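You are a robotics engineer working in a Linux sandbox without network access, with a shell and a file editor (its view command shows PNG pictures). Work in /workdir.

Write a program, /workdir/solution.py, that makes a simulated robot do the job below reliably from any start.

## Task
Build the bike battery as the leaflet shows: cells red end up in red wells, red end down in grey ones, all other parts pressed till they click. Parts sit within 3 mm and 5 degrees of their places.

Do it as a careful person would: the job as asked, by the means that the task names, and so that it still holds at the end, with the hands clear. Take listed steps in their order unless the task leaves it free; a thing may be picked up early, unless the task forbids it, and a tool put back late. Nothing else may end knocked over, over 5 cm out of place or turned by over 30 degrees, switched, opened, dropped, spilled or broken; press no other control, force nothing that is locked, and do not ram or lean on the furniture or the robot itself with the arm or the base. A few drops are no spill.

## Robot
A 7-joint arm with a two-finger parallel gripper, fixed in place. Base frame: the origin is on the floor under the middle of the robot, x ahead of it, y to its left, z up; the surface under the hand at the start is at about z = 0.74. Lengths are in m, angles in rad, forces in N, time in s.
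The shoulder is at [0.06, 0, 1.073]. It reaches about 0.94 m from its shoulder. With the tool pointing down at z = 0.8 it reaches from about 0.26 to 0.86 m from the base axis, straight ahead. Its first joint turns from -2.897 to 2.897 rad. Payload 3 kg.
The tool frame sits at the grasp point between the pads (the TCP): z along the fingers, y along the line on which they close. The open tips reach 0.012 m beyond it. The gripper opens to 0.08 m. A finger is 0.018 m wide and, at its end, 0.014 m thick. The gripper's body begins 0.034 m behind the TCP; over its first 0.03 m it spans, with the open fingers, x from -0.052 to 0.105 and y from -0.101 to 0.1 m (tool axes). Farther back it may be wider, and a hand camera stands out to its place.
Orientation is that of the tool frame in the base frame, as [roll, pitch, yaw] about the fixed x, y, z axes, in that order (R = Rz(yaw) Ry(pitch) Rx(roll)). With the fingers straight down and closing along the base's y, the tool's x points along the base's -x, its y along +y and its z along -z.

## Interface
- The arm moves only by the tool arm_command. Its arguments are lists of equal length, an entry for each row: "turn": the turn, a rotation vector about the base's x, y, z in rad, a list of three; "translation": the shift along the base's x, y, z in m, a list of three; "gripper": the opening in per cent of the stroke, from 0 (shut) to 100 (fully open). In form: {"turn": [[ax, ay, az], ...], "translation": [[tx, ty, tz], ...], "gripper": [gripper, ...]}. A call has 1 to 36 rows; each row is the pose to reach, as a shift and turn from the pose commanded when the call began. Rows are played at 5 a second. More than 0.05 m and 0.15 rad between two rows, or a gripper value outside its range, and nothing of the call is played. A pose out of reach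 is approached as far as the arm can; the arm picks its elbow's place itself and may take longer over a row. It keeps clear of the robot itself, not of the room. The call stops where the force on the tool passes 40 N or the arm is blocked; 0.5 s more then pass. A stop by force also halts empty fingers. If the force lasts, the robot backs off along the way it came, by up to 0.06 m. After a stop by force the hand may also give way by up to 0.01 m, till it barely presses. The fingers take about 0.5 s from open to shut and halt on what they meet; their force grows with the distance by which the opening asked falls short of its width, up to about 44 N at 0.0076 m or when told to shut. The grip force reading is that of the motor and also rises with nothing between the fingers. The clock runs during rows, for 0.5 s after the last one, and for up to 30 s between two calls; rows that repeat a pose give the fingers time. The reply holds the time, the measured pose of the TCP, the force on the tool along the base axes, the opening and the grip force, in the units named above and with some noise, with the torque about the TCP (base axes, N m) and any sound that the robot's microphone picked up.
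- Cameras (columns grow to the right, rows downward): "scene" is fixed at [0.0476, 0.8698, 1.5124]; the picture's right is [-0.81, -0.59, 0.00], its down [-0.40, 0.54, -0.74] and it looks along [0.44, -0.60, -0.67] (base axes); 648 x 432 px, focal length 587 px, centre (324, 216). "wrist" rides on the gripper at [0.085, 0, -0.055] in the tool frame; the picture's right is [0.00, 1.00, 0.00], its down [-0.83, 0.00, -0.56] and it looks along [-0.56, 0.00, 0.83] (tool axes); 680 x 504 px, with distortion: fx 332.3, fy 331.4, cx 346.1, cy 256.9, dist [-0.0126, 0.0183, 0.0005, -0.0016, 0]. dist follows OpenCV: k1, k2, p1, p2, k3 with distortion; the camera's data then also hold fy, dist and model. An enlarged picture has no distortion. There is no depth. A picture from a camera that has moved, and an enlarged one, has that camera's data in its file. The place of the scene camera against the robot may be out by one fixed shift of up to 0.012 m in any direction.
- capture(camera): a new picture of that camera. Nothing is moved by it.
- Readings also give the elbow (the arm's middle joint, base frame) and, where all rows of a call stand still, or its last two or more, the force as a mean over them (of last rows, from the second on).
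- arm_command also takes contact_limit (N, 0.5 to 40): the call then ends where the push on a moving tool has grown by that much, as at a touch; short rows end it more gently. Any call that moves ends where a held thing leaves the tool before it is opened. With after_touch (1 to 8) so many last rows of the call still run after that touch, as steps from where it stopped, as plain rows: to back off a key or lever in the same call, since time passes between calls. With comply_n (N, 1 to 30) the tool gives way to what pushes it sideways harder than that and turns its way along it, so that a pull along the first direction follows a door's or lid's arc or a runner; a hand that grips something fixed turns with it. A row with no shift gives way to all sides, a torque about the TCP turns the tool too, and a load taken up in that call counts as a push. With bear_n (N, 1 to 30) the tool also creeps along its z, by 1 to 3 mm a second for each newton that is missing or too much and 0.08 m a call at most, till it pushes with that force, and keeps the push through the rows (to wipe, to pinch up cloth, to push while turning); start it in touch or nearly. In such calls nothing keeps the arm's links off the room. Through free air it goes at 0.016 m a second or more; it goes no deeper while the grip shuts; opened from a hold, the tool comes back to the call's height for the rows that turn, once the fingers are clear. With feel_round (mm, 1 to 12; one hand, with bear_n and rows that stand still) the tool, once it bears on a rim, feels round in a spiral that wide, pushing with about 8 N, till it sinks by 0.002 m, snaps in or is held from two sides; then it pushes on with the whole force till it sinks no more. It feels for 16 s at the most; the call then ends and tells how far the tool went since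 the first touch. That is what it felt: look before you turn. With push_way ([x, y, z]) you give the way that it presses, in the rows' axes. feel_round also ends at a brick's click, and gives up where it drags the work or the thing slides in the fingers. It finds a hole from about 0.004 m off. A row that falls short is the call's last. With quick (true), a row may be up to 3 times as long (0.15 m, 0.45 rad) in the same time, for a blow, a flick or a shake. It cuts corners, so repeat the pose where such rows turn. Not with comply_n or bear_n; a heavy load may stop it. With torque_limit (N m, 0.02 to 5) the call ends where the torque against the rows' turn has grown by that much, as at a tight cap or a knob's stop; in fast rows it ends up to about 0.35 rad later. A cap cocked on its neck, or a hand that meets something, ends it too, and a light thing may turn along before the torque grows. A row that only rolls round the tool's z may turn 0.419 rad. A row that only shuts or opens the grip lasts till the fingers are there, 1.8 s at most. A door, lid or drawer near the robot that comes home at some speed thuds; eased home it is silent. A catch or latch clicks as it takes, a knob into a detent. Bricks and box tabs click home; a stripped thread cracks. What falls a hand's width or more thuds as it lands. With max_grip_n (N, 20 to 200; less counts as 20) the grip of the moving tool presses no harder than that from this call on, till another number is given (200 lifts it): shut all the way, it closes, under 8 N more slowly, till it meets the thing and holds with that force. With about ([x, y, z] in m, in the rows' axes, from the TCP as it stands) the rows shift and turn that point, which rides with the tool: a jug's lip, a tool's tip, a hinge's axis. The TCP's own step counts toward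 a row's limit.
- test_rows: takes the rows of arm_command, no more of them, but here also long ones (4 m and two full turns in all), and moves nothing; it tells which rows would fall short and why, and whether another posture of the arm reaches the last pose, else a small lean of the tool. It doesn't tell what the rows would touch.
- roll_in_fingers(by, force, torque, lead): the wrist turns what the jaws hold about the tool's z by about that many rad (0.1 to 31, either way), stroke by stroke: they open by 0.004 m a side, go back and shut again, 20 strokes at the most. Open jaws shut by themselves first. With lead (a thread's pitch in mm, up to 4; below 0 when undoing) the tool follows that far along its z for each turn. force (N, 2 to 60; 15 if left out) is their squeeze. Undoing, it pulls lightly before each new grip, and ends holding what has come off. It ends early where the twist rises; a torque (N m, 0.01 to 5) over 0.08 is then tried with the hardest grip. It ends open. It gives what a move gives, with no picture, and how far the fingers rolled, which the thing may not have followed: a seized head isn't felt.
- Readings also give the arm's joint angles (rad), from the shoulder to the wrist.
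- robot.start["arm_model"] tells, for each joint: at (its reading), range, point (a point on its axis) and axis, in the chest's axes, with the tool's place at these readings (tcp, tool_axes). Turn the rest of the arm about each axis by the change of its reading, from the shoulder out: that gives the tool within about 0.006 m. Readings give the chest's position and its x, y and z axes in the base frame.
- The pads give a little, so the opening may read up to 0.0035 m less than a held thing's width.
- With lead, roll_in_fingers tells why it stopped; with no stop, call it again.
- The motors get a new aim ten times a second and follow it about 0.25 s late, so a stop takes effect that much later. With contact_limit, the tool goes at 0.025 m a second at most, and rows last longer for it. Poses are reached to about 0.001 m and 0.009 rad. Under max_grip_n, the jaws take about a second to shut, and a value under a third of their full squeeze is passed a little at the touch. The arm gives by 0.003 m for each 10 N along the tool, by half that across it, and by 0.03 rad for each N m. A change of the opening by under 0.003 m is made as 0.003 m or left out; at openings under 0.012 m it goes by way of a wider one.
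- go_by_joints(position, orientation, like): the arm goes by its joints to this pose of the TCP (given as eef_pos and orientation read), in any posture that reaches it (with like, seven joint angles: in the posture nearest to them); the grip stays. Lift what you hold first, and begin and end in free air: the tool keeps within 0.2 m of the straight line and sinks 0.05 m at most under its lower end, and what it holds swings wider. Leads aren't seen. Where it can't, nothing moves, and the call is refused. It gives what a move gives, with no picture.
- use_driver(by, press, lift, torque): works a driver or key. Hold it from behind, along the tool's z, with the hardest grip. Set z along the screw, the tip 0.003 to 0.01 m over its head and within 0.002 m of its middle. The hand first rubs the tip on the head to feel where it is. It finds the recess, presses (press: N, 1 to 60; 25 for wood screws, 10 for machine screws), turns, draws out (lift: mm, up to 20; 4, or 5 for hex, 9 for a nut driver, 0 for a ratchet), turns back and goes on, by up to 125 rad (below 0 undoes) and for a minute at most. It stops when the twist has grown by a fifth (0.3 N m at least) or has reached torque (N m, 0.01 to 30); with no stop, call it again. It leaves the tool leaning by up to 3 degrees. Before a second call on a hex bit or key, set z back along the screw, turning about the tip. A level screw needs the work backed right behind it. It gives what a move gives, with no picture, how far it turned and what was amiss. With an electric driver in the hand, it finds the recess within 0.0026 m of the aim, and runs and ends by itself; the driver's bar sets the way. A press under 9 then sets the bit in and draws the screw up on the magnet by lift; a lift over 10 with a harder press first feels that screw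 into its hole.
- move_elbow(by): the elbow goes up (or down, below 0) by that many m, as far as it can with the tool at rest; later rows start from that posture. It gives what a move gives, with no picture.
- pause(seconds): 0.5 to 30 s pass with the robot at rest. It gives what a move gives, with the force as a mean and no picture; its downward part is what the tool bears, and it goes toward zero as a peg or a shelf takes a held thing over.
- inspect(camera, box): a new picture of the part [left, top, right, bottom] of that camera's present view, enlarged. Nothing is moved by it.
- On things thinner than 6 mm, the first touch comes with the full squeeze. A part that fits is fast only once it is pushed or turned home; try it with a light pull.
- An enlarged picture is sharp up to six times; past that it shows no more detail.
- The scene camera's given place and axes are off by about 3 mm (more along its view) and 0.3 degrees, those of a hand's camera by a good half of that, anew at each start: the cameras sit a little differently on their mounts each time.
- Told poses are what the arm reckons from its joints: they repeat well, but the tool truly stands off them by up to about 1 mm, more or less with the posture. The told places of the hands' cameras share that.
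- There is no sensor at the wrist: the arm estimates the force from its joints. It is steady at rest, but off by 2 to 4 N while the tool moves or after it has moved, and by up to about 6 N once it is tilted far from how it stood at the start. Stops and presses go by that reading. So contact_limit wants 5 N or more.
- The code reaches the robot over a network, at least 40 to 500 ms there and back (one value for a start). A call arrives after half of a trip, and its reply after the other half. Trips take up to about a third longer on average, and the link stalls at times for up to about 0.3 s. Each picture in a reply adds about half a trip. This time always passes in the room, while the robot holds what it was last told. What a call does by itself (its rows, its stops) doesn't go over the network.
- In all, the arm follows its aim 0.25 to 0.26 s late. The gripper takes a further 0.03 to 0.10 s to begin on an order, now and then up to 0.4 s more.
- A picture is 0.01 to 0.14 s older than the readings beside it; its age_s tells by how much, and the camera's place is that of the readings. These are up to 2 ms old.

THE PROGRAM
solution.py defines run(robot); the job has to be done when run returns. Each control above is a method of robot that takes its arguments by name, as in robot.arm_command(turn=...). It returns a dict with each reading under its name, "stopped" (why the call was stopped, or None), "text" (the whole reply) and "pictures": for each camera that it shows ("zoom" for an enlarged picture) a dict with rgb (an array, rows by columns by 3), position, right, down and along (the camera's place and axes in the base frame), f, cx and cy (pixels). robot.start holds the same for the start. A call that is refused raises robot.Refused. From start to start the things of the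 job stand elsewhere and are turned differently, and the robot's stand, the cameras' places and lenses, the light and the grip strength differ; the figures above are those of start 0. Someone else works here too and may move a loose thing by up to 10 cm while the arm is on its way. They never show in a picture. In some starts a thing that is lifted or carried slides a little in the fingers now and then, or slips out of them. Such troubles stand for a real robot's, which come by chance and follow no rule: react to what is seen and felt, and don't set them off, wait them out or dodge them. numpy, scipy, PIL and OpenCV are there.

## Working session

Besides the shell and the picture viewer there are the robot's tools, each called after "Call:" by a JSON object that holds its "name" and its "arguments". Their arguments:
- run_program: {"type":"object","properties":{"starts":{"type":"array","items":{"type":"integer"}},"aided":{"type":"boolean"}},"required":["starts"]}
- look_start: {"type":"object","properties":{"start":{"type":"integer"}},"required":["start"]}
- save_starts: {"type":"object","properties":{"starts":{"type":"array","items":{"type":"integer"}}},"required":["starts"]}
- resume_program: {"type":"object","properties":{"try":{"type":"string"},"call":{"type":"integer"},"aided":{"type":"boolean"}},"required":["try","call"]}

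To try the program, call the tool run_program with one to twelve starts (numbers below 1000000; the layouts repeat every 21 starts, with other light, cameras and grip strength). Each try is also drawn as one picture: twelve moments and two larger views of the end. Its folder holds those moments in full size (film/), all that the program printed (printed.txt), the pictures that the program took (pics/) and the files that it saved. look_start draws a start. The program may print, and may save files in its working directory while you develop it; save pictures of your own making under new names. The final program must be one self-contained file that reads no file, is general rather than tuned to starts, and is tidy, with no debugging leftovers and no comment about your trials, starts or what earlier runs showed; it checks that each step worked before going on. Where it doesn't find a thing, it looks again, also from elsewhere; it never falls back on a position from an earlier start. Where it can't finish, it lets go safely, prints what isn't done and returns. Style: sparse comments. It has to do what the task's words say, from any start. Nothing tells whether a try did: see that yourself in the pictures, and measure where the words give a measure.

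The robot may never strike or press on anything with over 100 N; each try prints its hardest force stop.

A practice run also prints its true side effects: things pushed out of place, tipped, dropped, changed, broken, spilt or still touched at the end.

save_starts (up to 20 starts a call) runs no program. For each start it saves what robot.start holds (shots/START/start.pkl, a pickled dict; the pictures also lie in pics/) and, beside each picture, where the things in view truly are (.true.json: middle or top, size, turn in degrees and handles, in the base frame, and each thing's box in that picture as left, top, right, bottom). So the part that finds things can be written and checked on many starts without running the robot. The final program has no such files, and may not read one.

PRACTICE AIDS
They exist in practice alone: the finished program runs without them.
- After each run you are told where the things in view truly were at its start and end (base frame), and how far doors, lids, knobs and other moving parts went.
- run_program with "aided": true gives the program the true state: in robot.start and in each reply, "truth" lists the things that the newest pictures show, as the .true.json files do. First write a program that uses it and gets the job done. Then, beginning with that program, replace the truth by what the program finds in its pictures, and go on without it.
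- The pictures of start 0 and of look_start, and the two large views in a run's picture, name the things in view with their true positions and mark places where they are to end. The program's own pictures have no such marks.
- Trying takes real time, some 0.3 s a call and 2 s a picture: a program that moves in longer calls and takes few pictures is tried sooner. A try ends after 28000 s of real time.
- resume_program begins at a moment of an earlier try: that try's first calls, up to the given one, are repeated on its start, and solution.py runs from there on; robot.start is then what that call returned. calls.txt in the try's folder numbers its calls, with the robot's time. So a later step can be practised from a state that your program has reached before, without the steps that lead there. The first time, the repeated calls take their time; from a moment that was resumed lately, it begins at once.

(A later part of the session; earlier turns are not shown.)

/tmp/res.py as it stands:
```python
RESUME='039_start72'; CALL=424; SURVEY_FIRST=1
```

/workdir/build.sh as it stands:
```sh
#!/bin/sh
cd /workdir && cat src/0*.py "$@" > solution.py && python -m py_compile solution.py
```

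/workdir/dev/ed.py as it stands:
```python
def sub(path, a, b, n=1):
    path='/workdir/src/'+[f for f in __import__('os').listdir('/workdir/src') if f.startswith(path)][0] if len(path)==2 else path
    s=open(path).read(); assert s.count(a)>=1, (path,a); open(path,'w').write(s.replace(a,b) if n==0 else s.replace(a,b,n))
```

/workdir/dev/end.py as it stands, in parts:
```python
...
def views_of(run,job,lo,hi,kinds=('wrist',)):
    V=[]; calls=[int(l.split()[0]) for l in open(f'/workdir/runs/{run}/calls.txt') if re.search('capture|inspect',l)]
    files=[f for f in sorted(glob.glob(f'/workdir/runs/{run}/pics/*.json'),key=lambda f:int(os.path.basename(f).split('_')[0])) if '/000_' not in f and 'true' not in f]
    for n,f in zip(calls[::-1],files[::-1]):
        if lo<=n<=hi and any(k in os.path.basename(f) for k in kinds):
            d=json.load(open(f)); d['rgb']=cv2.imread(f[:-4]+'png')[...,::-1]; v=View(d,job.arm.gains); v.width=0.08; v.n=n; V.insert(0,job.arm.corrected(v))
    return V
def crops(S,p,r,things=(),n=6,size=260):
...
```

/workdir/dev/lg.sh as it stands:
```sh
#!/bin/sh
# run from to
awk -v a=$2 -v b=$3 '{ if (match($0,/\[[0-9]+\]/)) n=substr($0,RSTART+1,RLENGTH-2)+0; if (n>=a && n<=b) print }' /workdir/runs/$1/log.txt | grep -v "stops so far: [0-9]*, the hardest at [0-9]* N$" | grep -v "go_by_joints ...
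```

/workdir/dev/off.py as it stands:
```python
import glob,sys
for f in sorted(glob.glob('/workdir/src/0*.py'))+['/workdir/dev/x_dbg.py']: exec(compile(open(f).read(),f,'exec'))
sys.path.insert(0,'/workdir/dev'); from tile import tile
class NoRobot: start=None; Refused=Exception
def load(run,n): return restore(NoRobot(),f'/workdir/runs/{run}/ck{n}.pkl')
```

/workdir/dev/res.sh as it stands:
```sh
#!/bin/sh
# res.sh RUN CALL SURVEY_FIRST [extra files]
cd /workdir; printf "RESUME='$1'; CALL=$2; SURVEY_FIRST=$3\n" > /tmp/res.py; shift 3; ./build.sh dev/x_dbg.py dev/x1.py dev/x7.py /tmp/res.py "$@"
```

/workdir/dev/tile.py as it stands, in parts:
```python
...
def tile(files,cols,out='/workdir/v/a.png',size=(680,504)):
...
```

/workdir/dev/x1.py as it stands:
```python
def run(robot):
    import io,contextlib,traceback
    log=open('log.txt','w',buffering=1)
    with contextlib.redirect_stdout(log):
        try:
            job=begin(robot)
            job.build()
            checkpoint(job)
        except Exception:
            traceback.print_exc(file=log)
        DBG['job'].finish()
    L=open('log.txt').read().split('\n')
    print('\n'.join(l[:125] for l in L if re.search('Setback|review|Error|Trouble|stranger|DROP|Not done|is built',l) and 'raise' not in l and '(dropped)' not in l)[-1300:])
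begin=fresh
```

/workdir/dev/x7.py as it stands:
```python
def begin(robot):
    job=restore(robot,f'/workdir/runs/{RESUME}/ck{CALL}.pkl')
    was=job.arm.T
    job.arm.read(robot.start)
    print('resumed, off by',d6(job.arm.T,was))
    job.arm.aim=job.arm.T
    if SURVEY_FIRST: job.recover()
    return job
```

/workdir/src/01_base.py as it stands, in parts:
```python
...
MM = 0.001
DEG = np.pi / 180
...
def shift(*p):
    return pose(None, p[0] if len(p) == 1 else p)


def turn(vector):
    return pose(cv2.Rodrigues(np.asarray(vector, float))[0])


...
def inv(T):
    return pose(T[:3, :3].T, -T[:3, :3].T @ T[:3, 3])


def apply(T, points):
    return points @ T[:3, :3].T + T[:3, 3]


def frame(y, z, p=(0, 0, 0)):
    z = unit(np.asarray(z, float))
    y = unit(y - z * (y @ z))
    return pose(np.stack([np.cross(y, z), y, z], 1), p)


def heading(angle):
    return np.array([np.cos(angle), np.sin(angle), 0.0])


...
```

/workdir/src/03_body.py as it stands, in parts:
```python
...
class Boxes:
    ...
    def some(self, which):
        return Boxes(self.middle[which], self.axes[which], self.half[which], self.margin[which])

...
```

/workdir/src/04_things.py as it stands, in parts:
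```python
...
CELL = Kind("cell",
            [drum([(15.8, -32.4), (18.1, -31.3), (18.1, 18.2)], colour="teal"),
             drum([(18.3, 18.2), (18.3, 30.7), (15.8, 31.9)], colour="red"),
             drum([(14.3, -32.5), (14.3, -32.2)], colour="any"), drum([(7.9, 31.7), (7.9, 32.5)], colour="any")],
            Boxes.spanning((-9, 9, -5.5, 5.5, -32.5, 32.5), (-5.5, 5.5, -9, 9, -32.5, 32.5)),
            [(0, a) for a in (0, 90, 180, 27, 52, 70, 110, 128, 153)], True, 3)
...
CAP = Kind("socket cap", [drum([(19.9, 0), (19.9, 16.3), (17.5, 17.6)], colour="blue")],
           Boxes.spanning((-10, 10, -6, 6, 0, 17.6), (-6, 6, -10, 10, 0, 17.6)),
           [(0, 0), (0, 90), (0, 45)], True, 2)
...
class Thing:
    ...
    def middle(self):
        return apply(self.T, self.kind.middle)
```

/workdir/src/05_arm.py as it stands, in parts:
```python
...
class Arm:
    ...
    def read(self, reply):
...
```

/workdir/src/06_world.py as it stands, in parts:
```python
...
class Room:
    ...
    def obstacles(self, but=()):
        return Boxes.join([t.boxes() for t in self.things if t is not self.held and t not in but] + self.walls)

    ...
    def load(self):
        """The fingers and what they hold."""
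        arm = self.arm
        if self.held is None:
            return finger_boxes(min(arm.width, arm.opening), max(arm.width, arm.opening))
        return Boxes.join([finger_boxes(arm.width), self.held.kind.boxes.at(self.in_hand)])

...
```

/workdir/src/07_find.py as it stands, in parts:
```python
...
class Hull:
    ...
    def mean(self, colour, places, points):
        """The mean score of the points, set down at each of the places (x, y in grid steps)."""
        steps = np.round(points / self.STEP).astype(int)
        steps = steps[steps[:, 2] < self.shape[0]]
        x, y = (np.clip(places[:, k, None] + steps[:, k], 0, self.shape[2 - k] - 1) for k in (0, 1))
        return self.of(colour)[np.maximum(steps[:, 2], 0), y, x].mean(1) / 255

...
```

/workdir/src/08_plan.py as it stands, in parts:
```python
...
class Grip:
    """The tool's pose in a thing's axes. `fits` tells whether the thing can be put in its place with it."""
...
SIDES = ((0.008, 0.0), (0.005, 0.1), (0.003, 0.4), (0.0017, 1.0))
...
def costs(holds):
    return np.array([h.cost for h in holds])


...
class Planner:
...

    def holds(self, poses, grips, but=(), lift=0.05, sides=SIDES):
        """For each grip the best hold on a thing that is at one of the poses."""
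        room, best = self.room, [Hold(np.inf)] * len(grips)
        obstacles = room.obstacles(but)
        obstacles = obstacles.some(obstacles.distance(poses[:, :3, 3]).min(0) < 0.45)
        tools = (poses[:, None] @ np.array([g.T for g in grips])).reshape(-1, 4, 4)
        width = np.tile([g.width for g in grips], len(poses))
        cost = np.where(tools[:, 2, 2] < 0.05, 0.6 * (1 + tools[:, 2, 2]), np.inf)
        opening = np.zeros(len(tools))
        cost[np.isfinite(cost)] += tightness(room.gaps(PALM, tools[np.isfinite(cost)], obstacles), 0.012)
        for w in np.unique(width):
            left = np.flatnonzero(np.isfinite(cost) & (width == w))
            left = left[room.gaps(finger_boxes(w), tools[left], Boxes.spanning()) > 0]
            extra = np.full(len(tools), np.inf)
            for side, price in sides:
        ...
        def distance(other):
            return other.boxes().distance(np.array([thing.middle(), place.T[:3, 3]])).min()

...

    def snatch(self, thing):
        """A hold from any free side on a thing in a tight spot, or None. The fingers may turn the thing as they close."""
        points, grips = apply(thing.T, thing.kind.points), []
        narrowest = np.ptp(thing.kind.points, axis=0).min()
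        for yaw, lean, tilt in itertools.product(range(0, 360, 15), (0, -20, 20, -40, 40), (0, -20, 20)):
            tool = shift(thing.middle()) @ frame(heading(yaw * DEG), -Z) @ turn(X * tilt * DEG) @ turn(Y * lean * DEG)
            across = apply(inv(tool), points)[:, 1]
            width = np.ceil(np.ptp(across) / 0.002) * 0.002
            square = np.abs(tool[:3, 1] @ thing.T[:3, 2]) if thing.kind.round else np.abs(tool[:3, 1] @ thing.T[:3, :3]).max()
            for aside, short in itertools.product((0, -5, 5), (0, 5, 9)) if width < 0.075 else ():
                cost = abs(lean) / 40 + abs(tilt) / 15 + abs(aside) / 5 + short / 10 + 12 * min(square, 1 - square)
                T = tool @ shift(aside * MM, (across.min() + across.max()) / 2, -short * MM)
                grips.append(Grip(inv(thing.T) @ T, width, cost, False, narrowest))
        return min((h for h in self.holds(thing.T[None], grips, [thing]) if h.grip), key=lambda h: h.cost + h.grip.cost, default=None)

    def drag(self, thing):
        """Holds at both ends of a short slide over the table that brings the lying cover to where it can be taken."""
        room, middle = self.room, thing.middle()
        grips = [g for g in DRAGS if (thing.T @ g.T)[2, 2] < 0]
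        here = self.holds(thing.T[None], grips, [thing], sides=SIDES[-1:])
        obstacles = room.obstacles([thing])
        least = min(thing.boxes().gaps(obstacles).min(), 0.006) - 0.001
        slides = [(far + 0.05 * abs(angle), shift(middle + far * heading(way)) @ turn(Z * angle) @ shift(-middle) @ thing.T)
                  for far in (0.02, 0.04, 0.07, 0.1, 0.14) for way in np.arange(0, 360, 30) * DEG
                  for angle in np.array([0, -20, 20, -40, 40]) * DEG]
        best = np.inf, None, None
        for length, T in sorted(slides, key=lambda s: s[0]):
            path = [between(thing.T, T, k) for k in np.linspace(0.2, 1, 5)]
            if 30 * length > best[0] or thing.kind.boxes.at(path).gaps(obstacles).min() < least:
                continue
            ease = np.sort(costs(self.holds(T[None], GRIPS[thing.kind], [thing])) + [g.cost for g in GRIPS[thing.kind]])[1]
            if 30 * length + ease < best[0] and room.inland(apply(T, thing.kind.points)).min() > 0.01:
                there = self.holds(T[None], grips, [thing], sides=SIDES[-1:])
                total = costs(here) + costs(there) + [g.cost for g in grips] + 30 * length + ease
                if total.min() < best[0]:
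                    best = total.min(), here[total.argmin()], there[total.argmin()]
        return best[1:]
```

Call:
{"name": "run_program", "arguments": {"starts": [77,78,79,80,81,82]}}

```text
start 77: the program ran to its end; ended at 1407 s after 727 calls; force stops 0; side effects: none; picture: runs/042_start77/film.png
truly, at the start (base frame, m): battery cell middle [0.235, 0.806, 0.772], turned -63.0 degrees; battery cell middle [0.175, 0.778, 0.776], turned -8.0 degrees; battery cell middle [0.175, 0.71, 0.776], turned 29.0 degrees; battery cell middle [0.209, 0.744, 0.776], turned 66.0 degrees; battery cell middle [0.25, 0.5, 0.772], turned -72.0 degrees; battery cell middle [0.243, 0.71, 0.776], turned 140.0 degrees; battery cell middle [0.243, 0.642, 0.776], turned 177.0 degrees; battery cell middle [0.407, 0.725, 0.772], turned -138.0 degrees; battery cell middle [0.191, 0.609, 0.772], turned -25.0 degrees; battery cell middle [0.311, 0.642, 0.776], turned -72.0 degrees; cell bridge middle [0.486, 0.246, 0.751], turned -7.0 degrees; cell bridge middle [0.767, 0.41, 0.751], turned 129.0 degrees; cell bridge middle [0.79, 0.211, 0.751], turned -52.0 degrees; cell bridge middle [0.588, 0.304, 0.751], turned -148.0 degrees; cell bridge middle [0.704, 0.289, 0.751], turned 168.0 degrees; control board middle [0.64, 0.421, 0.776], turned -45.0 degrees
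truly, at the end (base frame, m): battery cell middle [0.418, 0.514, 0.786], turned 99.0 degrees; battery cell middle [0.373, 0.506, 0.786], turned 68.0 degrees; battery cell middle [0.391, 0.487, 0.786], turned 77.0 degrees; battery cell middle [0.4, 0.532, 0.786], turned -5.0 degrees; battery cell middle [0.447, 0.432, 0.786], turned 134.0 degrees; battery cell middle [0.437, 0.495, 0.786], turned -95.0 degrees; battery cell middle [0.428, 0.451, 0.786], turned 128.0 degrees; battery cell middle [0.455, 0.477, 0.786], turned 10.0 degrees; battery cell middle [0.41, 0.469, 0.786], turned -23.0 degrees; cell bridge middle [0.46, 0.445, 0.825], turned -45.0 degrees; cell bridge middle [0.405, 0.5, 0.825], turned -45.0 degrees; cell bridge middle [0.387, 0.519, 0.825], turned -45.0 degrees; cell bridge middle [0.442, 0.463, 0.825], turned 135.0 degrees; cell bridge middle [0.423, 0.482, 0.825], turned 135.0 degrees; control board middle [0.479, 0.426, 0.782], turned -45.0 degrees; plug-in fuse middle [0.505, 0.401, 0.772], turned -45.0 degrees
DROP bridge [   0. -168.  139.]
DROP found bridge [   4. -176.   17.] tilt 17 level False 0.54
Setback: the bridge is not where it was.
DROP found bridge [ -34. -254.   12.] tilt 0 level True 0.81
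DROP bridge [ -0. -50. 138.]
DROP found bridge [-59. -95.  20.] tilt 18 level False 0.50
DROP socket cap [  4. -47. 205.]
DROP found socket cap [   9. -100.   32.] tilt 90 level False 0.57
Setback: no way was found to put the socket cap in its place.
Setback: no way was found to put the socket cap in its place.
Setback: no way was found to put the socket cap in its place.
Setback: no way was found to put the socket cap in its place.
Setback: no way was found to put the socket cap in its place.
Setback: no way was found to put the socket cap in its place.
<run_path>.Trouble: the socket cap could not be put in its place
Not done: the socket cap; the cover.

start 78: the program ran to its end; ended at 2492 s after 1109 calls; force stops 4, the hardest at 48 N; side effects: none; picture: runs/042_start78/film.png
truly, at the start (base frame, m): battery cell middle [0.434, 0.501, 0.772], turned 143.0 degrees; battery cell middle [0.679, 0.491, 0.772], turned -107.0 degrees; battery cell middle [0.575, 0.543, 0.776], turned -16.0 degrees; battery cell middle [0.623, 0.543, 0.776], turned 21.0 degrees; battery cell middle [0.488, 0.404, 0.772], turned 13.0 degrees; battery cell middle [0.623, 0.495, 0.776], turned 95.0 degrees; battery cell middle [0.575, 0.447, 0.776], turned 132.0 degrees; battery cell middle [0.623, 0.447, 0.776], turned 169.0 degrees; battery cell middle [0.493, 0.247, 0.772], turned -27.0 degrees; battery cell middle [0.624, 0.399, 0.776], turned -117.0 degrees; cell bridge middle [0.433, 0.272, 0.751], turned -30.0 degrees; cell bridge middle [0.469, 0.161, 0.751], turned 59.0 degrees; cell bridge middle [0.724, -0.169, 0.751], turned 18.0 degrees; cell bridge middle [0.546, -0.318, 0.751], turned -61.0 degrees; cell bridge middle [0.489, 0.034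, 0.751], turned -136.0 degrees; control board middle [0.718, 0.033, 0.776], turned -87.0 degrees
truly, at the end (base frame, m): plug-in fuse middle [0.59, 0.078, 0.773], turned 90.0 degrees; battery hood middle [0.59, 0.181, 0.808], turned 90.0 degrees; battery base middle [0.59, 0.181, 0.762], turned -90.0 degrees; parts holder middle [0.719, 0.003, 0.751], turned -87.0 degrees; cell holder middle [0.599, 0.495, 0.752], turned -90.0 degrees; leaflet middle [0.937, 0.066, 0.873], turned -83.0 degrees
Setback: the cell slipped out of the fingers.
DROP control board [-94. -98. 223.]
DROP found control board [-136. -135.    5.] tilt 90 level True 0.72
Setback: the control board did not click.
DROP found control board [   1. -103.   34.] tilt 90 level False 0.41
Setback: the arm was stopped on its way (stopped in row 4: the held thing left the tool; the commanded pose is now the measur
DROP found control board [ -2. -87.  36.] tilt 48 level False 0.32
DROP fuse [   2. -173.  150.]
DROP found fuse [202. -34.  16.] tilt 90 level False 0.65
Setback: the fingers did not get to the fuse.
Setback: the fingers did not get to the fuse.
Setback: the fingers did not get to the fuse.
Setback: the fuse is not where it was.
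DROP found fuse [ -14. -266.    4.] tilt 90 level True 0.80
DROP socket cap [  5.  92. 114.]
DROP found socket cap [110.  66.   9.] tilt 0 level True 0.80
  [1000] review [0.75 0.85 0.7  0.8  0.93 0.9   nan  nan 1.   0.89  nan 1.   0.56 0.99  nan 0.61 0.99 0.89]
DROP cover [ -54. -441.  227.]
DROP found cover [ -28. -304.   48.] tilt 149 level False 0.72
The battery is built.

start 79: the program ran to its end; ended at 1656 s after 902 calls; force stops 0; side effects: none; picture: runs/042_start79/film.png
truly, at the start (base frame, m): battery cell middle [0.479, 0.526, 0.772], turned 159.0 degrees; battery cell middle [0.767, 0.448, 0.772], turned 31.0 degrees; battery cell middle [0.559, 0.471, 0.776], turned -19.0 degrees; battery cell middle [0.607, 0.468, 0.776], turned 18.0 degrees; battery cell middle [0.497, 0.375, 0.772], turned 16.0 degrees; battery cell middle [0.604, 0.42, 0.776], turned 92.0 degrees; battery cell middle [0.553, 0.375, 0.776], turned 129.0 degrees; battery cell middle [0.601, 0.372, 0.776], turned 166.0 degrees; battery cell middle [0.421, 0.077, 0.772], turned 137.0 degrees; battery cell middle [0.598, 0.324, 0.776], turned -120.0 degrees; cell bridge middle [0.39, 0.008, 0.751], turned -147.0 degrees; cell bridge middle [0.536, -0.198, 0.751], turned -110.0 degrees; cell bridge middle [0.724, -0.304, 0.751], turned 63.0 degrees; cell bridge middle [0.416, -0.248, 0.751], turned -10.0 degrees; cell bridge middle [0.527, -0.279, 0.751], turned 173.0 degrees; control board middle [0.648, -0.122, 0.776], turned -90.0 degrees
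truly, at the end (base frame, m): plug-in fuse middle [0.54, -0.023, 0.772], turned -92.0 degrees; battery hood middle [0.54, 0.08, 0.808], turned -90.0 degrees; battery base middle [0.54, 0.08, 0.762], turned -90.0 degrees; parts holder middle [0.648, -0.153, 0.751], turned -90.0 degrees; leaflet middle [0.91, 0.152, 0.873], turned -85.0 degrees; cell holder middle [0.58, 0.422, 0.752], turned -93.0 degrees
DROP cell [ 69. 194. 166.]
DROP found cell [108. 180.   9.] tilt 90 level True 0.80
DROP cell [-12. 215. 141.]
DROP found cell [-35. 245.  21.] tilt 65 level False 0.70
DROP bridge [132. -99. 145.]
DROP found bridge [  74. -146.   12.] tilt 90 level True 0.74
DROP control board [  1. -81. 144.]
DROP found control board [138. -97.   5.] tilt 90 level True 0.99
DROP fuse [128.  43. 124.]
DROP found fuse [135.  57.   4.] tilt 90 level True 0.92
DROP socket cap [ 178. -125.  237.]
DROP found socket cap [261.  49.  10.] tilt 90 level True 0.95
  [797] review [0.82 0.83 0.89 0.93 0.79 0.98  nan  nan 0.94 0.98 1.    nan 0.47 1.    nan 0.76 1.   0.97]
DROP cover [ -0. -12. 210.]
DROP found cover [139. -63.  36.] tilt 90 level True 0.85
The battery is built.

start 80: the program ran to its end; ended at 1511 s after 832 calls; force stops 0; side effects: none; picture: runs/042_start80/film.png
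truly, at the start (base frame, m): battery cell middle [0.458, 0.506, 0.772], turned -173.0 degrees; battery cell middle [0.735, 0.586, 0.772], turned 175.0 degrees; battery cell middle [0.576, 0.478, 0.776], turned -16.0 degrees; battery cell middle [0.624, 0.478, 0.776], turned 21.0 degrees; battery cell middle [0.519, 0.389, 0.772], turned -163.0 degrees; battery cell middle [0.624, 0.43, 0.776], turned 95.0 degrees; battery cell middle [0.576, 0.382, 0.776], turned 132.0 degrees; battery cell middle [0.624, 0.382, 0.776], turned 169.0 degrees; battery cell middle [0.607, 0.301, 0.766], turned 6.0 degrees; battery cell middle [0.624, 0.334, 0.776], turned -117.0 degrees; cell bridge middle [0.668, -0.203, 0.751], turned -150.0 degrees; cell bridge middle [0.806, -0.196, 0.751], turned -59.0 degrees; cell bridge middle [0.624, -0.11, 0.751], turned -66.0 degrees; cell bridge middle [0.466, -0.102, 0.751], turned -128.0 degrees; cell bridge middle [0.486, -0.185, 0.751], turned -153.0 degrees; control board middle [0.736, -0.065, 0.776], turned -94.0 degrees
truly, at the end (base frame, m): plug-in fuse middle [0.589, 0.027, 0.772], turned -90.0 degrees; battery hood middle [0.589, 0.13, 0.808], turned 90.0 degrees; battery base middle [0.589, 0.13, 0.762], turned -90.0 degrees; parts holder middle [0.736, -0.096, 0.751], turned -96.0 degrees; leaflet middle [0.931, 0.216, 0.873], turned -91.0 degrees; cell holder middle [0.601, 0.43, 0.752], turned -90.0 degrees
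DROP cell [ 18. -27. 151.]
DROP found cell [104. -52.   9.] tilt 90 level True 0.79
Setback: the arm was stopped on its way (the held thing left the tool; the commanded pose is now the measured one).
DROP found cover [160. 325.  36.] tilt 90 level True 0.83
Setback: the cell slipped out of the fingers.
DROP bridge [ -0. -52. 121.]
DROP found bridge [  93. -136.   12.] tilt 180 level True 0.76
DROP bridge [ -0.  53. 139.]
DROP found bridge [164. 114.  11.] tilt 104 level False 0.68
  [752] review [0.84 0.89 0.88 0.87 0.74 0.79  nan 0.79  nan 0.98  nan 0.96  nan 0.87 0.91 0.44 0.98 0.94]
DROP cover [  55. -109.  224.]
DROP found cover [  76. -192.   41.] tilt 100 level False 0.56
  [786] stranger True
The battery is built.

start 81: the program ran to its end; ended at 1269 s after 767 calls; force stops 0; side effects: none; picture: runs/042_start81/film.png
truly, at the start (base frame, m): battery cell middle [0.483, 0.552, 0.772], turned 83.0 degrees; battery cell middle [0.613, 0.53, 0.772], turned 132.0 degrees; battery cell middle [0.559, 0.417, 0.776], turned -18.0 degrees; battery cell middle [0.607, 0.415, 0.776], turned 19.0 degrees; battery cell middle [0.486, 0.328, 0.772], turned -23.0 degrees; battery cell middle [0.605, 0.367, 0.776], turned 93.0 degrees; battery cell middle [0.555, 0.321, 0.776], turned 130.0 degrees; battery cell middle [0.603, 0.319, 0.776], turned 167.0 degrees; battery cell middle [0.431, 0.066, 0.772], turned -164.0 degrees; battery cell middle [0.602, 0.271, 0.776], turned -119.0 degrees; cell bridge middle [0.545, -0.339, 0.751], turned -77.0 degrees; cell bridge middle [0.543, -0.15, 0.751], turned 32.0 degrees; cell bridge middle [0.467, -0.024, 0.751], turned 163.0 degrees; cell bridge middle [0.756, -0.002, 0.751], turned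 -66.0 degrees; cell bridge middle [0.794, -0.131, 0.751], turned 12.0 degrees; control board middle [0.693, -0.141, 0.776], turned -110.0 degrees
truly, at the end (base frame, m): plug-in fuse middle [0.59, -0.024, 0.772], turned -90.0 degrees; battery hood middle [0.59, 0.079, 0.808], turned -90.0 degrees; battery base middle [0.59, 0.079, 0.762], turned -90.0 degrees; parts holder middle [0.683, -0.169, 0.751], turned -110.0 degrees; cell holder middle [0.581, 0.368, 0.752], turned -92.0 degrees; leaflet middle [0.964, 0.075, 0.873], turned -100.0 degrees
Setback: the cell slipped out of the fingers.
DROP cell [ -3. 199. 175.]
DROP found cell [-16. 301.  33.] tilt 90 level True 0.90
DROP control board [  7. -85. 169.]
DROP found fuse [198. -17.   4.] tilt 90 level True 0.88
DROP found control board [150. -49.   5.] tilt 90 level True 1.08
DROP socket cap [  38. -107.  241.]
DROP found socket cap [  -3. -239.   10.] tilt 90 level True 0.98
  [660] review [0.73 0.86 0.91 0.67 0.79 0.82 0.81  nan 0.96  nan  nan 1.    nan 0.62 0.92 0.71 0.97 0.97]
DROP cover [132. 180.  77.]
DROP found cover [206. 284.  36.] tilt 90 level True 0.88
The battery is built.

start 82: the program ran to its end; ended at 1020 s after 493 calls; force stops 0; side effects: none; picture: runs/042_start82/film.png
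truly, at the start (base frame, m): battery cell middle [0.33, 0.406, 0.772], turned 43.0 degrees; battery cell middle [0.474, 0.607, 0.772], turned 52.0 degrees; battery cell middle [0.476, 0.478, 0.776], turned -16.0 degrees; battery cell middle [0.524, 0.478, 0.776], turned 21.0 degrees; battery cell middle [0.357, 0.317, 0.772], turned 54.0 degrees; battery cell middle [0.524, 0.43, 0.776], turned 95.0 degrees; battery cell middle [0.476, 0.382, 0.776], turned 132.0 degrees; battery cell middle [0.578, 0.345, 0.772], turned -77.0 degrees; battery cell middle [0.476, 0.334, 0.776], turned -154.0 degrees; battery cell middle [0.524, 0.334, 0.776], turned -117.0 degrees; cell bridge middle [0.47, -0.345, 0.751], turned -150.0 degrees; cell bridge middle [0.481, -0.124, 0.751], turned 161.0 degrees; cell bridge middle [0.681, -0.091, 0.751], turned -127.0 degrees; cell bridge middle [0.588, -0.133, 0.751], turned 50.0 degrees; cell bridge middle [0.394, -0.262, 0.751], turned 156.0 degrees; control board middle [0.693, 0.05, 0.776], turned -120.0 degrees
truly, at the end (base frame, m): battery cell middle [0.471, 0.143, 0.786], turned 85.0 degrees; battery cell middle [0.51, 0.169, 0.787], turned -37.0 degrees; battery cell middle [0.486, 0.162, 0.799], turned -163.0 degrees; battery cell middle [0.524, 0.478, 0.776], turned 21.0 degrees; battery cell middle [0.472, 0.091, 0.786], turned -41.0 degrees; battery cell middle [0.51, 0.142, 0.787], turned -130.0 degrees; battery cell middle [0.471, 0.117, 0.786], turned -92.0 degrees; battery cell middle [0.509, 0.116, 0.786], turned 66.0 degrees; battery cell middle [0.471, 0.195, 0.786], turned 102.0 degrees; battery cell middle [0.509, 0.091, 0.786], turned 132.0 degrees; cell bridge middle [0.47, -0.345, 0.751], turned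 -150.0 degrees; cell bridge middle [0.481, -0.124, 0.751], turned 161.0 degrees; cell bridge middle [0.681, -0.091, 0.751], turned -127.0 degrees; cell bridge middle [0.588, -0.133, 0.751], turned 50.0 degrees; cell bridge middle [0.394, -0.262, 0.751], turned 156.0 degrees; control board middle [0.693, 0.05, 0.776], turned -120.0 degrees
DROP cell [ -0.  80. 141.]
DROP found cell [-57. 145.   9.] tilt 90 level True 0.84
Setback: no way to a pose was found.
Setback: the cell slipped out of the fingers.
DROP cell [-19.  25. 159.]
DROP found cell [-4. 20. 60.] tilt 143 level False 0.45
Setback: no way was found to put a cell, red end down in its place.
Setback: no way was found to put a cell, red end down in its place.
Setback: no way was found to put a cell, red end down in its place.
DROP found cell [-7. 23. 57.] tilt 154 level False 0.29
Setback: no way was found to put a cell, red end down in its place.
Setback: no way was found to put a cell, red end down in its place.
Setback: no way was found to put a cell, red end down in its place.
<run_path>.Trouble: a cell, red end down could not be put in its place
Not done: a cell, red end down; a cell, red end down; a bridge; a bridge; a bridge; a bridge; a bridge; the control board; th
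```

```bash
cd /workdir && export OMP_NUM_THREADS=1 OPENBLAS_NUM_THREADS=1; cat > dev/t3.py <<'EOF'
exec(open('/workdir/dev/end.py').read().split("if __name__")[0])
ims=[]
for run,kind in (('042_start77',CAP),('042_start82',CELL)):
    ns=sorted(int(re.findall(r'ck(\d+)',f)[0]) for f in glob.glob(f'/workdir/runs/{run}/ck*.pkl')); n=ns[-6]; print(run,ns[-8:])
    job=load(run,n); V=views_of(run,job,n-24,n)[-8:]
    t=min((t for t in job.room.things if t.kind is kind and not t.placed),key=lambda t:np.linalg.norm(t.middle()-job.eyes.case[:3,3]))
    print((inv(job.eyes.case)@t.T).round(3)); print([apply(inv(job.eyes.case),x.middle()).round(3)*1000 for x in job.room.things if x.placed and x.kind is CELL])
    ims+=crops(V,t.middle(),0.06,[t],n=4,size=330)
tile(ims,4,size=(330,330))
EOF
python dev/t3.py; grep -n "def finger_boxes" -B12 -A14 src/03_body.py; grep -n "Setback: no way to a pose" -B8 runs/042_start82/log.txt | cut -c1-170
```

```text
042_start77 [564, 591, 622, 641, 663, 683, 705, 725]
[[ 0.08  0.96  0.28  0.01]
 [ 0.03  0.28 -0.96 -0.09]
 [-1.    0.08 -0.    0.03]
 [ 0.    0.    0.    1.  ]]
[array([ 19., -26.,  46.]), array([19., 26., 46.]), array([-19., -52.,  46.]), array([-19.,   0.,  46.]), array([ 19., -52.,  46.]), array([-19., -26.,  46.]), array([19.,  0., 46.]), array([-19.,  52.,  46.]), array([-19.,  26.,  46.]), array([19., 52., 46.])]
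042_start82 [325, 346, 380, 403, 425, 447, 469, 491]
[[ 0.76 -0.36 -0.55 -0.  ]
 [-0.27 -0.93  0.23  0.02]
 [-0.6  -0.03 -0.8   0.06]
 [ 0.    0.    0.    1.  ]]
[array([ 19., -26.,  46.]), array([19., 26., 46.]), array([-19., -52.,  46.]), array([-19.,  -0.,  46.]), array([-19.,  52.,  46.]), array([ 19., -52.,  46.]), array([-19., -26.,  46.]), array([19.,  0., 46.])]
61-
62-STROKE = 0.08
63-MOUNT = frame(np.array([-0.827, 0, -0.562]), [-0.562, 0, 0.827], [0.085, 0, -0.055])
64-PALM = Boxes.join([
65-    Boxes.spanning((-22, 22, -102, 102, -65, -35), (-32, 32, -102, 102, -105, -65), (-53, -20, -15, 15, -85, -46),
66-                   (30, 80, -6, 6, -102, -70), margin=3),
67-    Boxes.spanning((-14, 14, -15, 15, -28, 1), margin=3).at(MOUNT @ shift(0, 0, 0.002)),
68-    Boxes.spanning((-47, 47, -47, 47, -160, -100), (-36, 36, -105, 105, -160, -105), margin=5)])
69-WRIST = Boxes.spanning((-140, 20, -50, 50, -85, 55), (-50, 52, -50, 50, -30, 30), margin=8)
70-FOREARM = Boxes.spanning((-55, 55, -60, 130, -200, 25), (-28, 28, -60, 130, 25, 55), (-60, 60, -60, 60, -420, -200), margin=10)
71-
72-
73:def finger_boxes(low, high=None):
74-    """The room that the fingers take at an opening, or between two openings."""
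75-    a, b = low / 2 / MM, (low if high is None else high) / 2 / MM
76-    steps = ((7.5, 0, 15, -8, 12), (9.5, 0, 15, -8, 9.5), (10.5, 3, 21, -16, -8), (12, 8, 27, -36, -16))
77-    return Boxes.spanning(*[(-x, x, s * (a + y0), s * (b + y1), z0, z1) for s in (-1, 1) for x, y0, y1, z0, z1 in steps],
78-                          margin=0.5)
79-
80-
81-def finger_solids(opening):
82-    w = opening / 2 / MM
83-    tip = [(x, y, z) for x in (-10, 10) for y in (-1.5, 16) for z in (-9, 11.5)]
84-    shank = [(x, y, z) for x in (-12, 12) for y, z in ((6, -8), (16, -8), (28, -24), (28, -40), (10, -40), (10, -24))]
85-    return [Solid((np.array(p) + (0, w, 0)) * (1, s, 1) * MM) for s in (-1, 1) for p in (tip, shank)]
86-
87-
84-  [176] close cell moved [-0.55  0.05 -0.1  -0.    0.    0.28] share 1.00 like 0.98
85-  [178] down [ 0.06 -0.68 -0.18  0.05  0.05 -0.11]
86-  [180] grip 17.3 48.6
87-  [182] hand moved [ 0.46  0.24  0.24 -0.08  0.17  0.07] share 0.99 like 0.85
88-    [184] move_elbow {'by': 0.3} at [-76.35 137.46 120.77] F [-0.7 -0.4 -2.2] w 17.3 | out of reach, approached as far as the arm can: row 1
89-    [186] move_elbow {'by': 0.3} at [-76.75 137.16 180.97] F [-0.8  0.3 -2.8] w 17.3 | out of reach, approached as far as the arm can: row 1
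90-    [188] move_elbow {'by': 0.3} at [-76.55 137.86 241.07] F [-0.7 -1.4 -2.8] w 17.3 | out of reach, approached as far as the arm can: row 1
91-    [190] move_elbow {'by': 0.3} at [-76.25 137.26 300.57] F [ 0.5 -1.1 -1.5] w 17.3 | out of reach, approached as far as the arm can: row 1
92:Setback: no way to a pose was found.
```

View /workdir/v/a.png

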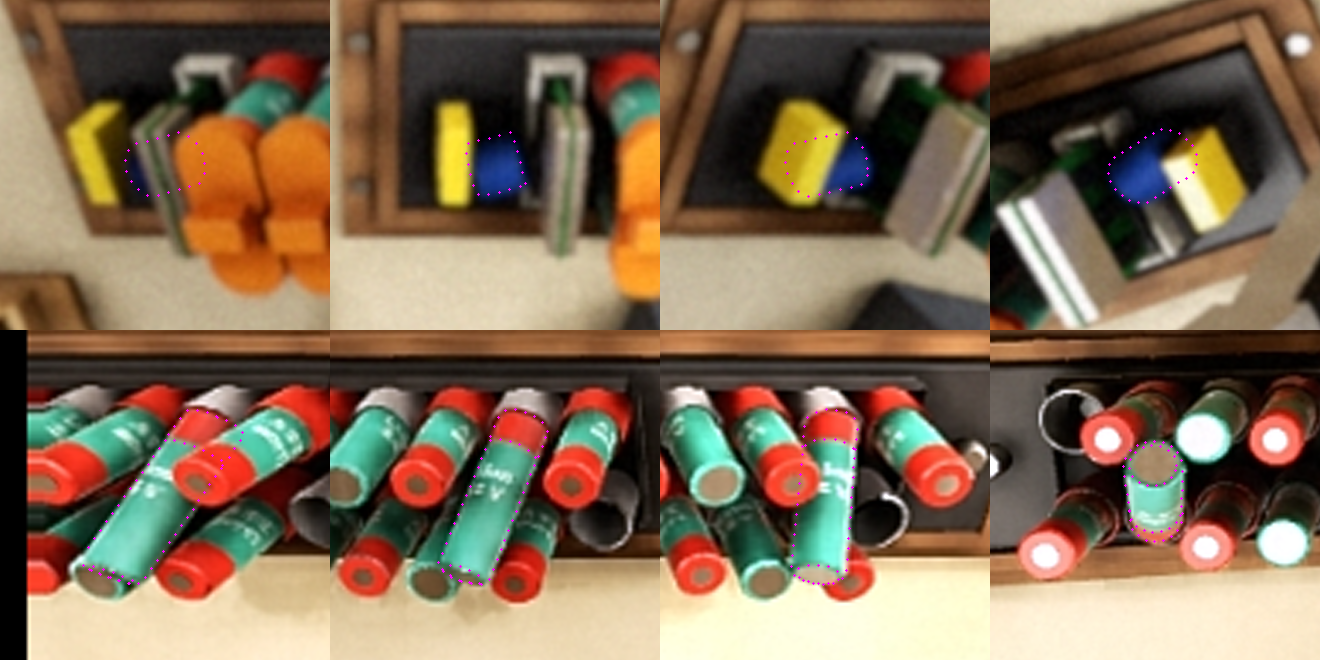

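```bash
cd /workdir && export OMP_NUM_THREADS=1 OPENBLAS_NUM_THREADS=1; cat > dev/t4.py <<'EOF'
exec(open('/workdir/dev/end.py').read().split("if __name__")[0])
rng=np.random.default_rng(0)
for run,kind,n in (('042_start77',CAP,622),('042_start82',CELL,380)):
    job=load(run,n); room=job.room
    thing=min((t for t in room.things if t.kind is kind and not t.placed),key=lambda t:np.linalg.norm(t.middle()-job.eyes.case[:3,3]))
    points=apply(thing.T,kind.points); top=points[points[:,2]>points[:,2].max()-0.012].mean(0)
    spot=top if kind is CELL else thing.middle(); grips=[]; P=[]
    for _ in range(30000):
        yaw,lean,tilt,aside,short=rng.uniform((0,-45,-25,-6,0),(360,45,25,6,9))
        tool=shift(spot)@frame(heading(yaw*DEG),-Z)@turn(X*tilt*DEG)@turn(Y*lean*DEG)
        across=apply(inv(tool),points)[:,1]; width=np.ceil(np.ptp(across)/0.002)*0.002
        if width>0.03: continue
        grips.append(Grip(inv(thing.T)@tool@shift(aside*MM,(across.min()+across.max())/2,-short*MM),width,0,False)); P.append((yaw,lean,tilt,aside,short,width/MM))
    t0=time.time(); H=job.planner.holds(thing.T[None],grips,[thing]); c=costs(H); P=np.array(P)
    print(run,len(grips),np.isfinite(c).sum(),f'{time.time()-t0:.0f}s',np.degrees(np.arctan2(job.eyes.case[1,0],job.eyes.case[0,0])))
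    for k in np.argsort(c)[:8]:
        if np.isfinite(c[k]): print('  ',round(c[k],1),P[k].round(),round(H[k].opening/MM,1))
EOF
python dev/t4.py; ./dev/lg.sh 042_start82 150 225 170 | grep -v "hand moved" | head -40
```

```text
042_start77 30000 1 18s 45.02066480191214
   2.1 [39. 10. 13.  2.  6. 26.] 32.0
042_start82 7359 278 10s -0.01492532137864343
   0.0 [242.   1.   0.   3.   9.  22.] 38.0
   0.0 [78. -2. -1.  1.  9. 26.] 42.0
   0.0 [77. -4. -0. -5.  8. 26.] 42.0
   0.0 [64. -4.  1. -0.  9. 20.] 36.0
   0.0 [244.  -2.   1.  -3.   8.  22.] 38.0
   0.0 [77. -5. -2. -4.  9. 24.] 40.0
   0.0 [50. -9. -0. -3.  9. 30.] 46.0
   0.0 [77. -9.  0. -3.  9. 26.] 42.0
  [151] wide cell moved [-0.3   0.35 -0.01  0.    0.    0.  ] share 0.72 like 0.74
  [153] close cell moved [ 0.38 -0.33 -0.02  0.    0.    0.  ] share 0.61 like 0.72
  [155] down [-0.19  0.24  0.4  -0.13 -0.07  0.26]
  [158] grip 18.0 49.0
  [163] case [ 0.   -0.32  0.12  0.    0.   -0.02] share 0.89
    [167] {'contact_limit': 7} at [18.78 25.78 64.77] F [ 0.6 -0.2 -0.1] w 18.0 | stopped in row 12: touch
  [167] touch [ 0.04  0.82  0.63  0.03 -0.19 -0.03] [ 0.6 -0.2 -0.1]
  [170] audit [ 0.33  0.81  0.48 -0.26  0.66 -0.  ] share 0.87 right 0.99 wrong 0.50
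[170] t=301 PLAN a cell, red end up 3.8 w18 t45o3>t45o8 home=True from [-57.07 145.08   9.15]
  [174] wide cell moved [-0.11 -0.07  0.01 -0.    0.   -0.26] share 0.99 like 0.97
  [176] close cell moved [-0.55  0.05 -0.1  -0.    0.    0.28] share 1.00 like 0.98
  [178] down [ 0.06 -0.68 -0.18  0.05  0.05 -0.11]
  [180] grip 17.3 48.6
    [184] move_elbow {'by': 0.3} at [-76.35 137.46 120.77] F [-0.7 -0.4 -2.2] w 17.3 | out of reach, approached as far as the arm can: row 1
    [186] move_elbow {'by': 0.3} at [-76.75 137.16 180.97] F [-0.8  0.3 -2.8] w 17.3 | out of reach, approached as far as the arm can: row 1
    [188] move_elbow {'by': 0.3} at [-76.55 137.86 241.07] F [-0.7 -1.4 -2.8] w 17.3 | out of reach, approached as far as the arm can: row 1
    [190] move_elbow {'by': 0.3} at [-76.25 137.26 300.57] F [ 0.5 -1.1 -1.5] w 17.3 | out of reach, approached as far as the arm can: row 1
Setback: no way to a pose was found.
  [194] way (0, np.True_, False)
  [198] way (2, True, True)
    [200] {'contact_limit': 5} at [147.85 133.62  54.27] F [ 0.  -0.5  2.4] w 17.3 | stopped in row 8: touch
[224] t=381 PLAN a cell, red end up 0.0 w18 t0o8>t0o8 home=True from [143.32 138.51  32.5 ]
```

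```bash
cd /workdir && export OMP_NUM_THREADS=1 OPENBLAS_NUM_THREADS=1; sed -n 1,60p src/03_body.py | grep -n "margin" ; python - <<'EOF'
exec(open('/workdir/dev/ed.py').read())
sub('08',"""    def holds(self, poses, grips, but=(), lift=0.05, sides=SIDES):
        \"\"\"For each grip the best hold on a thing that is at one of the poses.\"\"\"
""","""    def holds(self, poses, grips, but=(), lift=0.05, sides=SIDES, squeeze=0.0):
        \"\"\"For each grip the best hold on a thing that is at one of the poses. `squeeze` narrows the safety margins.\"\"\"
""")
sub('08',"""        obstacles = obstacles.some(obstacles.distance(poses[:, :3, 3]).min(0) < 0.45)
""","""        obstacles = obstacles.some(obstacles.distance(poses[:, :3, 3]).min(0) < 0.45)
        obstacles.margin = obstacles.margin - squeeze
""")
s=open('/workdir/src/08_plan.py').read()
a=s.index("    def snatch(self, thing):"); b=s.index("    def drag(self, thing):")
s=s[:a]+'''    def snatch(self, thing):
        """A hold on the middle or the high end of a thing in a tight spot, or None. The fingers may turn it as they close."""
        points, grips = apply(thing.T, thing.kind.points), []
        narrowest = np.ptp(thing.kind.points, axis=0).min()
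        top = points[points[:, 2] > points[:, 2].max() - 0.012].mean(0)
        spots = [(thing.middle(), short, 0) for short in (0, 5, 9)]
        spots += [(top, short, 2) for short in (0, 3, 6) if top[2] > thing.middle()[2] + 0.012]
        for yaw, lean, tilt in itertools.product(range(0, 360, 15), (0, -10, 10, -20, 20, -40, 40), (0, -10, 10, -20, 20)):
            R = frame(heading(yaw * DEG), -Z) @ turn(X * tilt * DEG) @ turn(Y * lean * DEG)
            across = points @ R[:3, 1]
            width = np.ceil(np.ptp(across) / 0.002) * 0.002
            square = np.abs(R[:3, 1] @ thing.T[:3, 2]) if thing.kind.round else np.abs(R[:3, 1] @ thing.T[:3, :3]).max()
            for (spot, short, price), aside in itertools.product(spots, (0, -5, 5)) if width < 0.075 else ():
                cost = price + abs(lean) / 40 + abs(tilt) / 15 + abs(aside) / 5 + short / 10 + 12 * min(square, 1 - square)
                T = shift(spot) @ R @ shift(aside * MM, (across.min() + across.max()) / 2 - spot @ R[:3, 1], -short * MM)
                grips.append(Grip(inv(thing.T) @ T, width, cost, False, narrowest))
        for squeeze in (0, MM, 2 * MM):
            holds = [h for h in self.holds(thing.T[None], grips, [thing], squeeze=squeeze) if h.grip]
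            if holds:
                return min(holds, key=lambda h: h.cost + h.grip.cost)
        return None

'''+s[b:]
open('/workdir/src/08_plan.py','w').write(s)
EOF
cat > dev/t5.py <<'EOF'
exec(open('/workdir/dev/end.py').read().split("if __name__")[0])
for run,kind,n in (('042_start77',CAP,622),('042_start77',CAP,683),('042_start82',CELL,380),('042_start82',CELL,447)):
    job=load(run,n); room=job.room
    thing=min((t for t in room.things if t.kind is kind and not t.placed),key=lambda t:np.linalg.norm(t.middle()-job.eyes.case[:3,3]))
    t0=time.time(); h=job.planner.snatch(thing); print(run,f'{time.time()-t0:.0f}s')
    if h: print(round(h.cost,1),round(h.grip.cost,1),h.grip.width,h.opening,(inv(job.eyes.case)@h.tool)[:3].round(3).tolist())
EOF
python dev/t5.py
```

```text
4:    """Turned boxes, each with the margin that it wants round it."""
6:    def __init__(self, middle, axes, half, margin):
7:        self.middle, self.axes, self.half, self.margin = middle, axes, half, margin
10:    def spanning(*spans, margin=0.0):
14:                     np.full(len(s), margin * MM))
19:        return Boxes(*(np.concatenate([getattr(b, k) for b in many]) for k in ("middle", "axes", "half", "margin")))
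22:        return Boxes(self.middle[which], self.axes[which], self.half[which], self.margin[which])
28:                     np.tile(self.half, (len(T), 1)), np.tile(self.margin, len(T)))
45:        """For each box, a lower bound of its distance from the other boxes, less the margins."""
47:        margins = self.margin[:, None] + other.margin
48:        bound = other.distance(self.middle) - np.linalg.norm(self.half, axis=1)[:, None] - margins
58:            np.minimum.at(result, i, gap - margins[i, j])
042_start77 5s
1.1 5.5 0.024 0.04 [[0.0, 1.0, 0.0, 0.009], [0.985, -0.0, 0.174, -0.097], [0.174, 0.0, -0.985, 0.042]]
042_start77 5s
1.3 5.7 0.024 0.04 [[0.0, 1.0, 0.0, 0.009], [0.985, -0.0, 0.174, -0.096], [0.174, -0.0, -0.985, 0.042]]
042_start82 20s
0.6 3.5 0.024 0.04 [[0.866, -0.5, 0.0, 0.012], [-0.5, -0.866, -0.0, 0.011], [-0.0, 0.0, -1.0, 0.092]]
042_start82 18s
0.4 3.1 0.022 0.038 [[-1.0, -0.0, 0.0, 0.007], [-0.0, 1.0, -0.0, 0.023], [-0.0, 0.0, -1.0, 0.092]]
```

```bash
cd /workdir && ./dev/res.sh 042_start77 622 1
```

```text
(no output)
```

Call:
{"name": "resume_program", "arguments": {"try": "042_start77", "call": 622}}

```text
start 77: the program ran to its end; ended at 1477 s after 201 calls; force stops 0; side effects: none; picture: runs/043_start77/film.png
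truly, at the start (base frame, m): battery cell middle [0.235, 0.806, 0.772], turned -63.0 degrees; battery cell middle [0.175, 0.778, 0.776], turned -8.0 degrees; battery cell middle [0.175, 0.71, 0.776], turned 29.0 degrees; battery cell middle [0.209, 0.744, 0.776], turned 66.0 degrees; battery cell middle [0.25, 0.5, 0.772], turned -72.0 degrees; battery cell middle [0.243, 0.71, 0.776], turned 140.0 degrees; battery cell middle [0.243, 0.642, 0.776], turned 177.0 degrees; battery cell middle [0.407, 0.725, 0.772], turned -138.0 degrees; battery cell middle [0.191, 0.609, 0.772], turned -25.0 degrees; battery cell middle [0.311, 0.642, 0.776], turned -72.0 degrees; cell bridge middle [0.486, 0.246, 0.751], turned -7.0 degrees; cell bridge middle [0.767, 0.41, 0.751], turned 129.0 degrees; cell bridge middle [0.79, 0.211, 0.751], turned -52.0 degrees; cell bridge middle [0.588, 0.304, 0.751], turned -148.0 degrees; cell bridge middle [0.704, 0.289, 0.751], turned 168.0 degrees; control board middle [0.64, 0.421, 0.776], turned -45.0 degrees
truly, at the end (base frame, m): plug-in fuse middle [0.505, 0.401, 0.772], turned -45.0 degrees; socket cap middle [0.359, 0.547, 0.763], turned 136.0 degrees; battery hood middle [0.432, 0.474, 0.808], turned 135.0 degrees; battery base middle [0.432, 0.474, 0.762], turned -45.0 degrees; parts holder middle [0.661, 0.4, 0.751], turned -45.0 degrees; cell holder middle [0.226, 0.693, 0.752], turned -45.0 degrees; leaflet middle [0.745, 0.675, 0.873], turned -49.0 degrees
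  [739] review [0.87 0.89 0.91 0.86 0.92  nan  nan 1.   0.95  nan 1.    nan 0.96 1.   0.44 0.58 0.98 0.89]
The battery is built.
```

```bash
cd /workdir && ./dev/lg.sh 043_start77 0 700 130 | grep "PLAN\|grip\|down" | head; ./dev/res.sh 042_start82 380 1
```

```text
[641] t=1092 PLAN snatch 1.1 w24 t10o8>t10o8 home=False from [  5.79 -91.41  32.18]
  [649] down [ 0.12 -0.04  0.26 -0.03 -0.07  0.  ]
  [650] grip 14.7 23.7
[679] t=1183 PLAN the socket cap 9.4 w20 t45o8>t13o8 home=False from [ -25.54 -349.85    9.95]
  [689] down [ 0.   -0.48 -0.11  0.01 -0.03  0.09]
  [691] grip 16.0 17.9
```

Call:
{"name": "resume_program", "arguments": {"try": "042_start82", "call": 380}}

```text
start 82: the program ran to its end; ended at 2735 s after 1132 calls; force stops 0; side effects: none; picture: runs/044_start82/film.png
truly, at the start (base frame, m): battery cell middle [0.33, 0.406, 0.772], turned 43.0 degrees; battery cell middle [0.474, 0.607, 0.772], turned 52.0 degrees; battery cell middle [0.476, 0.478, 0.776], turned -16.0 degrees; battery cell middle [0.524, 0.478, 0.776], turned 21.0 degrees; battery cell middle [0.357, 0.317, 0.772], turned 54.0 degrees; battery cell middle [0.524, 0.43, 0.776], turned 95.0 degrees; battery cell middle [0.476, 0.382, 0.776], turned 132.0 degrees; battery cell middle [0.578, 0.345, 0.772], turned -77.0 degrees; battery cell middle [0.476, 0.334, 0.776], turned -154.0 degrees; battery cell middle [0.524, 0.334, 0.776], turned -117.0 degrees; cell bridge middle [0.47, -0.345, 0.751], turned -150.0 degrees; cell bridge middle [0.481, -0.124, 0.751], turned 161.0 degrees; cell bridge middle [0.681, -0.091, 0.751], turned -127.0 degrees; cell bridge middle [0.588, -0.133, 0.751], turned 50.0 degrees; cell bridge middle [0.394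, -0.262, 0.751], turned 156.0 degrees; control board middle [0.693, 0.05, 0.776], turned -120.0 degrees
truly, at the end (base frame, m): battery cell middle [0.472, 0.109, 0.79], turned 79.0 degrees; battery cell middle [0.51, 0.135, 0.789], turned -34.0 degrees; battery cell middle [0.511, 0.245, 0.762], turned 3.0 degrees; battery cell middle [0.472, 0.135, 0.789], turned 125.0 degrees; battery cell middle [0.472, 0.057, 0.791], turned -41.0 degrees; battery cell middle [0.51, 0.109, 0.79], turned -147.0 degrees; battery cell middle [0.472, 0.083, 0.79], turned -92.0 degrees; battery cell middle [0.508, 0.195, 0.787], turned -86.0 degrees; battery cell middle [0.472, 0.161, 0.788], turned 101.0 degrees; battery cell middle [0.51, 0.057, 0.791], turned 129.0 degrees; cell bridge middle [0.47, -0.345, 0.751], turned -150.0 degrees; cell bridge middle [0.508, -0.095, 0.751], turned -30.0 degrees; cell bridge middle [0.681, -0.091, 0.751], turned -127.0 degrees; cell bridge middle [0.588, -0.133, 0.751], turned 50.0 degrees; cell bridge middle [0.394, -0.262, 0.751], turned 156.0 degrees; control board middle [0.693, 0.05, 0.776], turned -120.0 degrees
Setback: no way was found to put a cell, red end down in its place.
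Setback: no way was found to put a cell, red end down in its place.
Setback: the cell was not gripped.
Setback: the arm was stopped on its way (stopped in row 8: the held thing left the tool; the commanded pose is now the measur
Setback: the bridge slipped out of the fingers.
<run_path>.Trouble: a bridge could not be put in its place
Not done: a bridge; a bridge; a bridge; a bridge; a bridge; the control board; the fuse; the socket cap; the cover.
```

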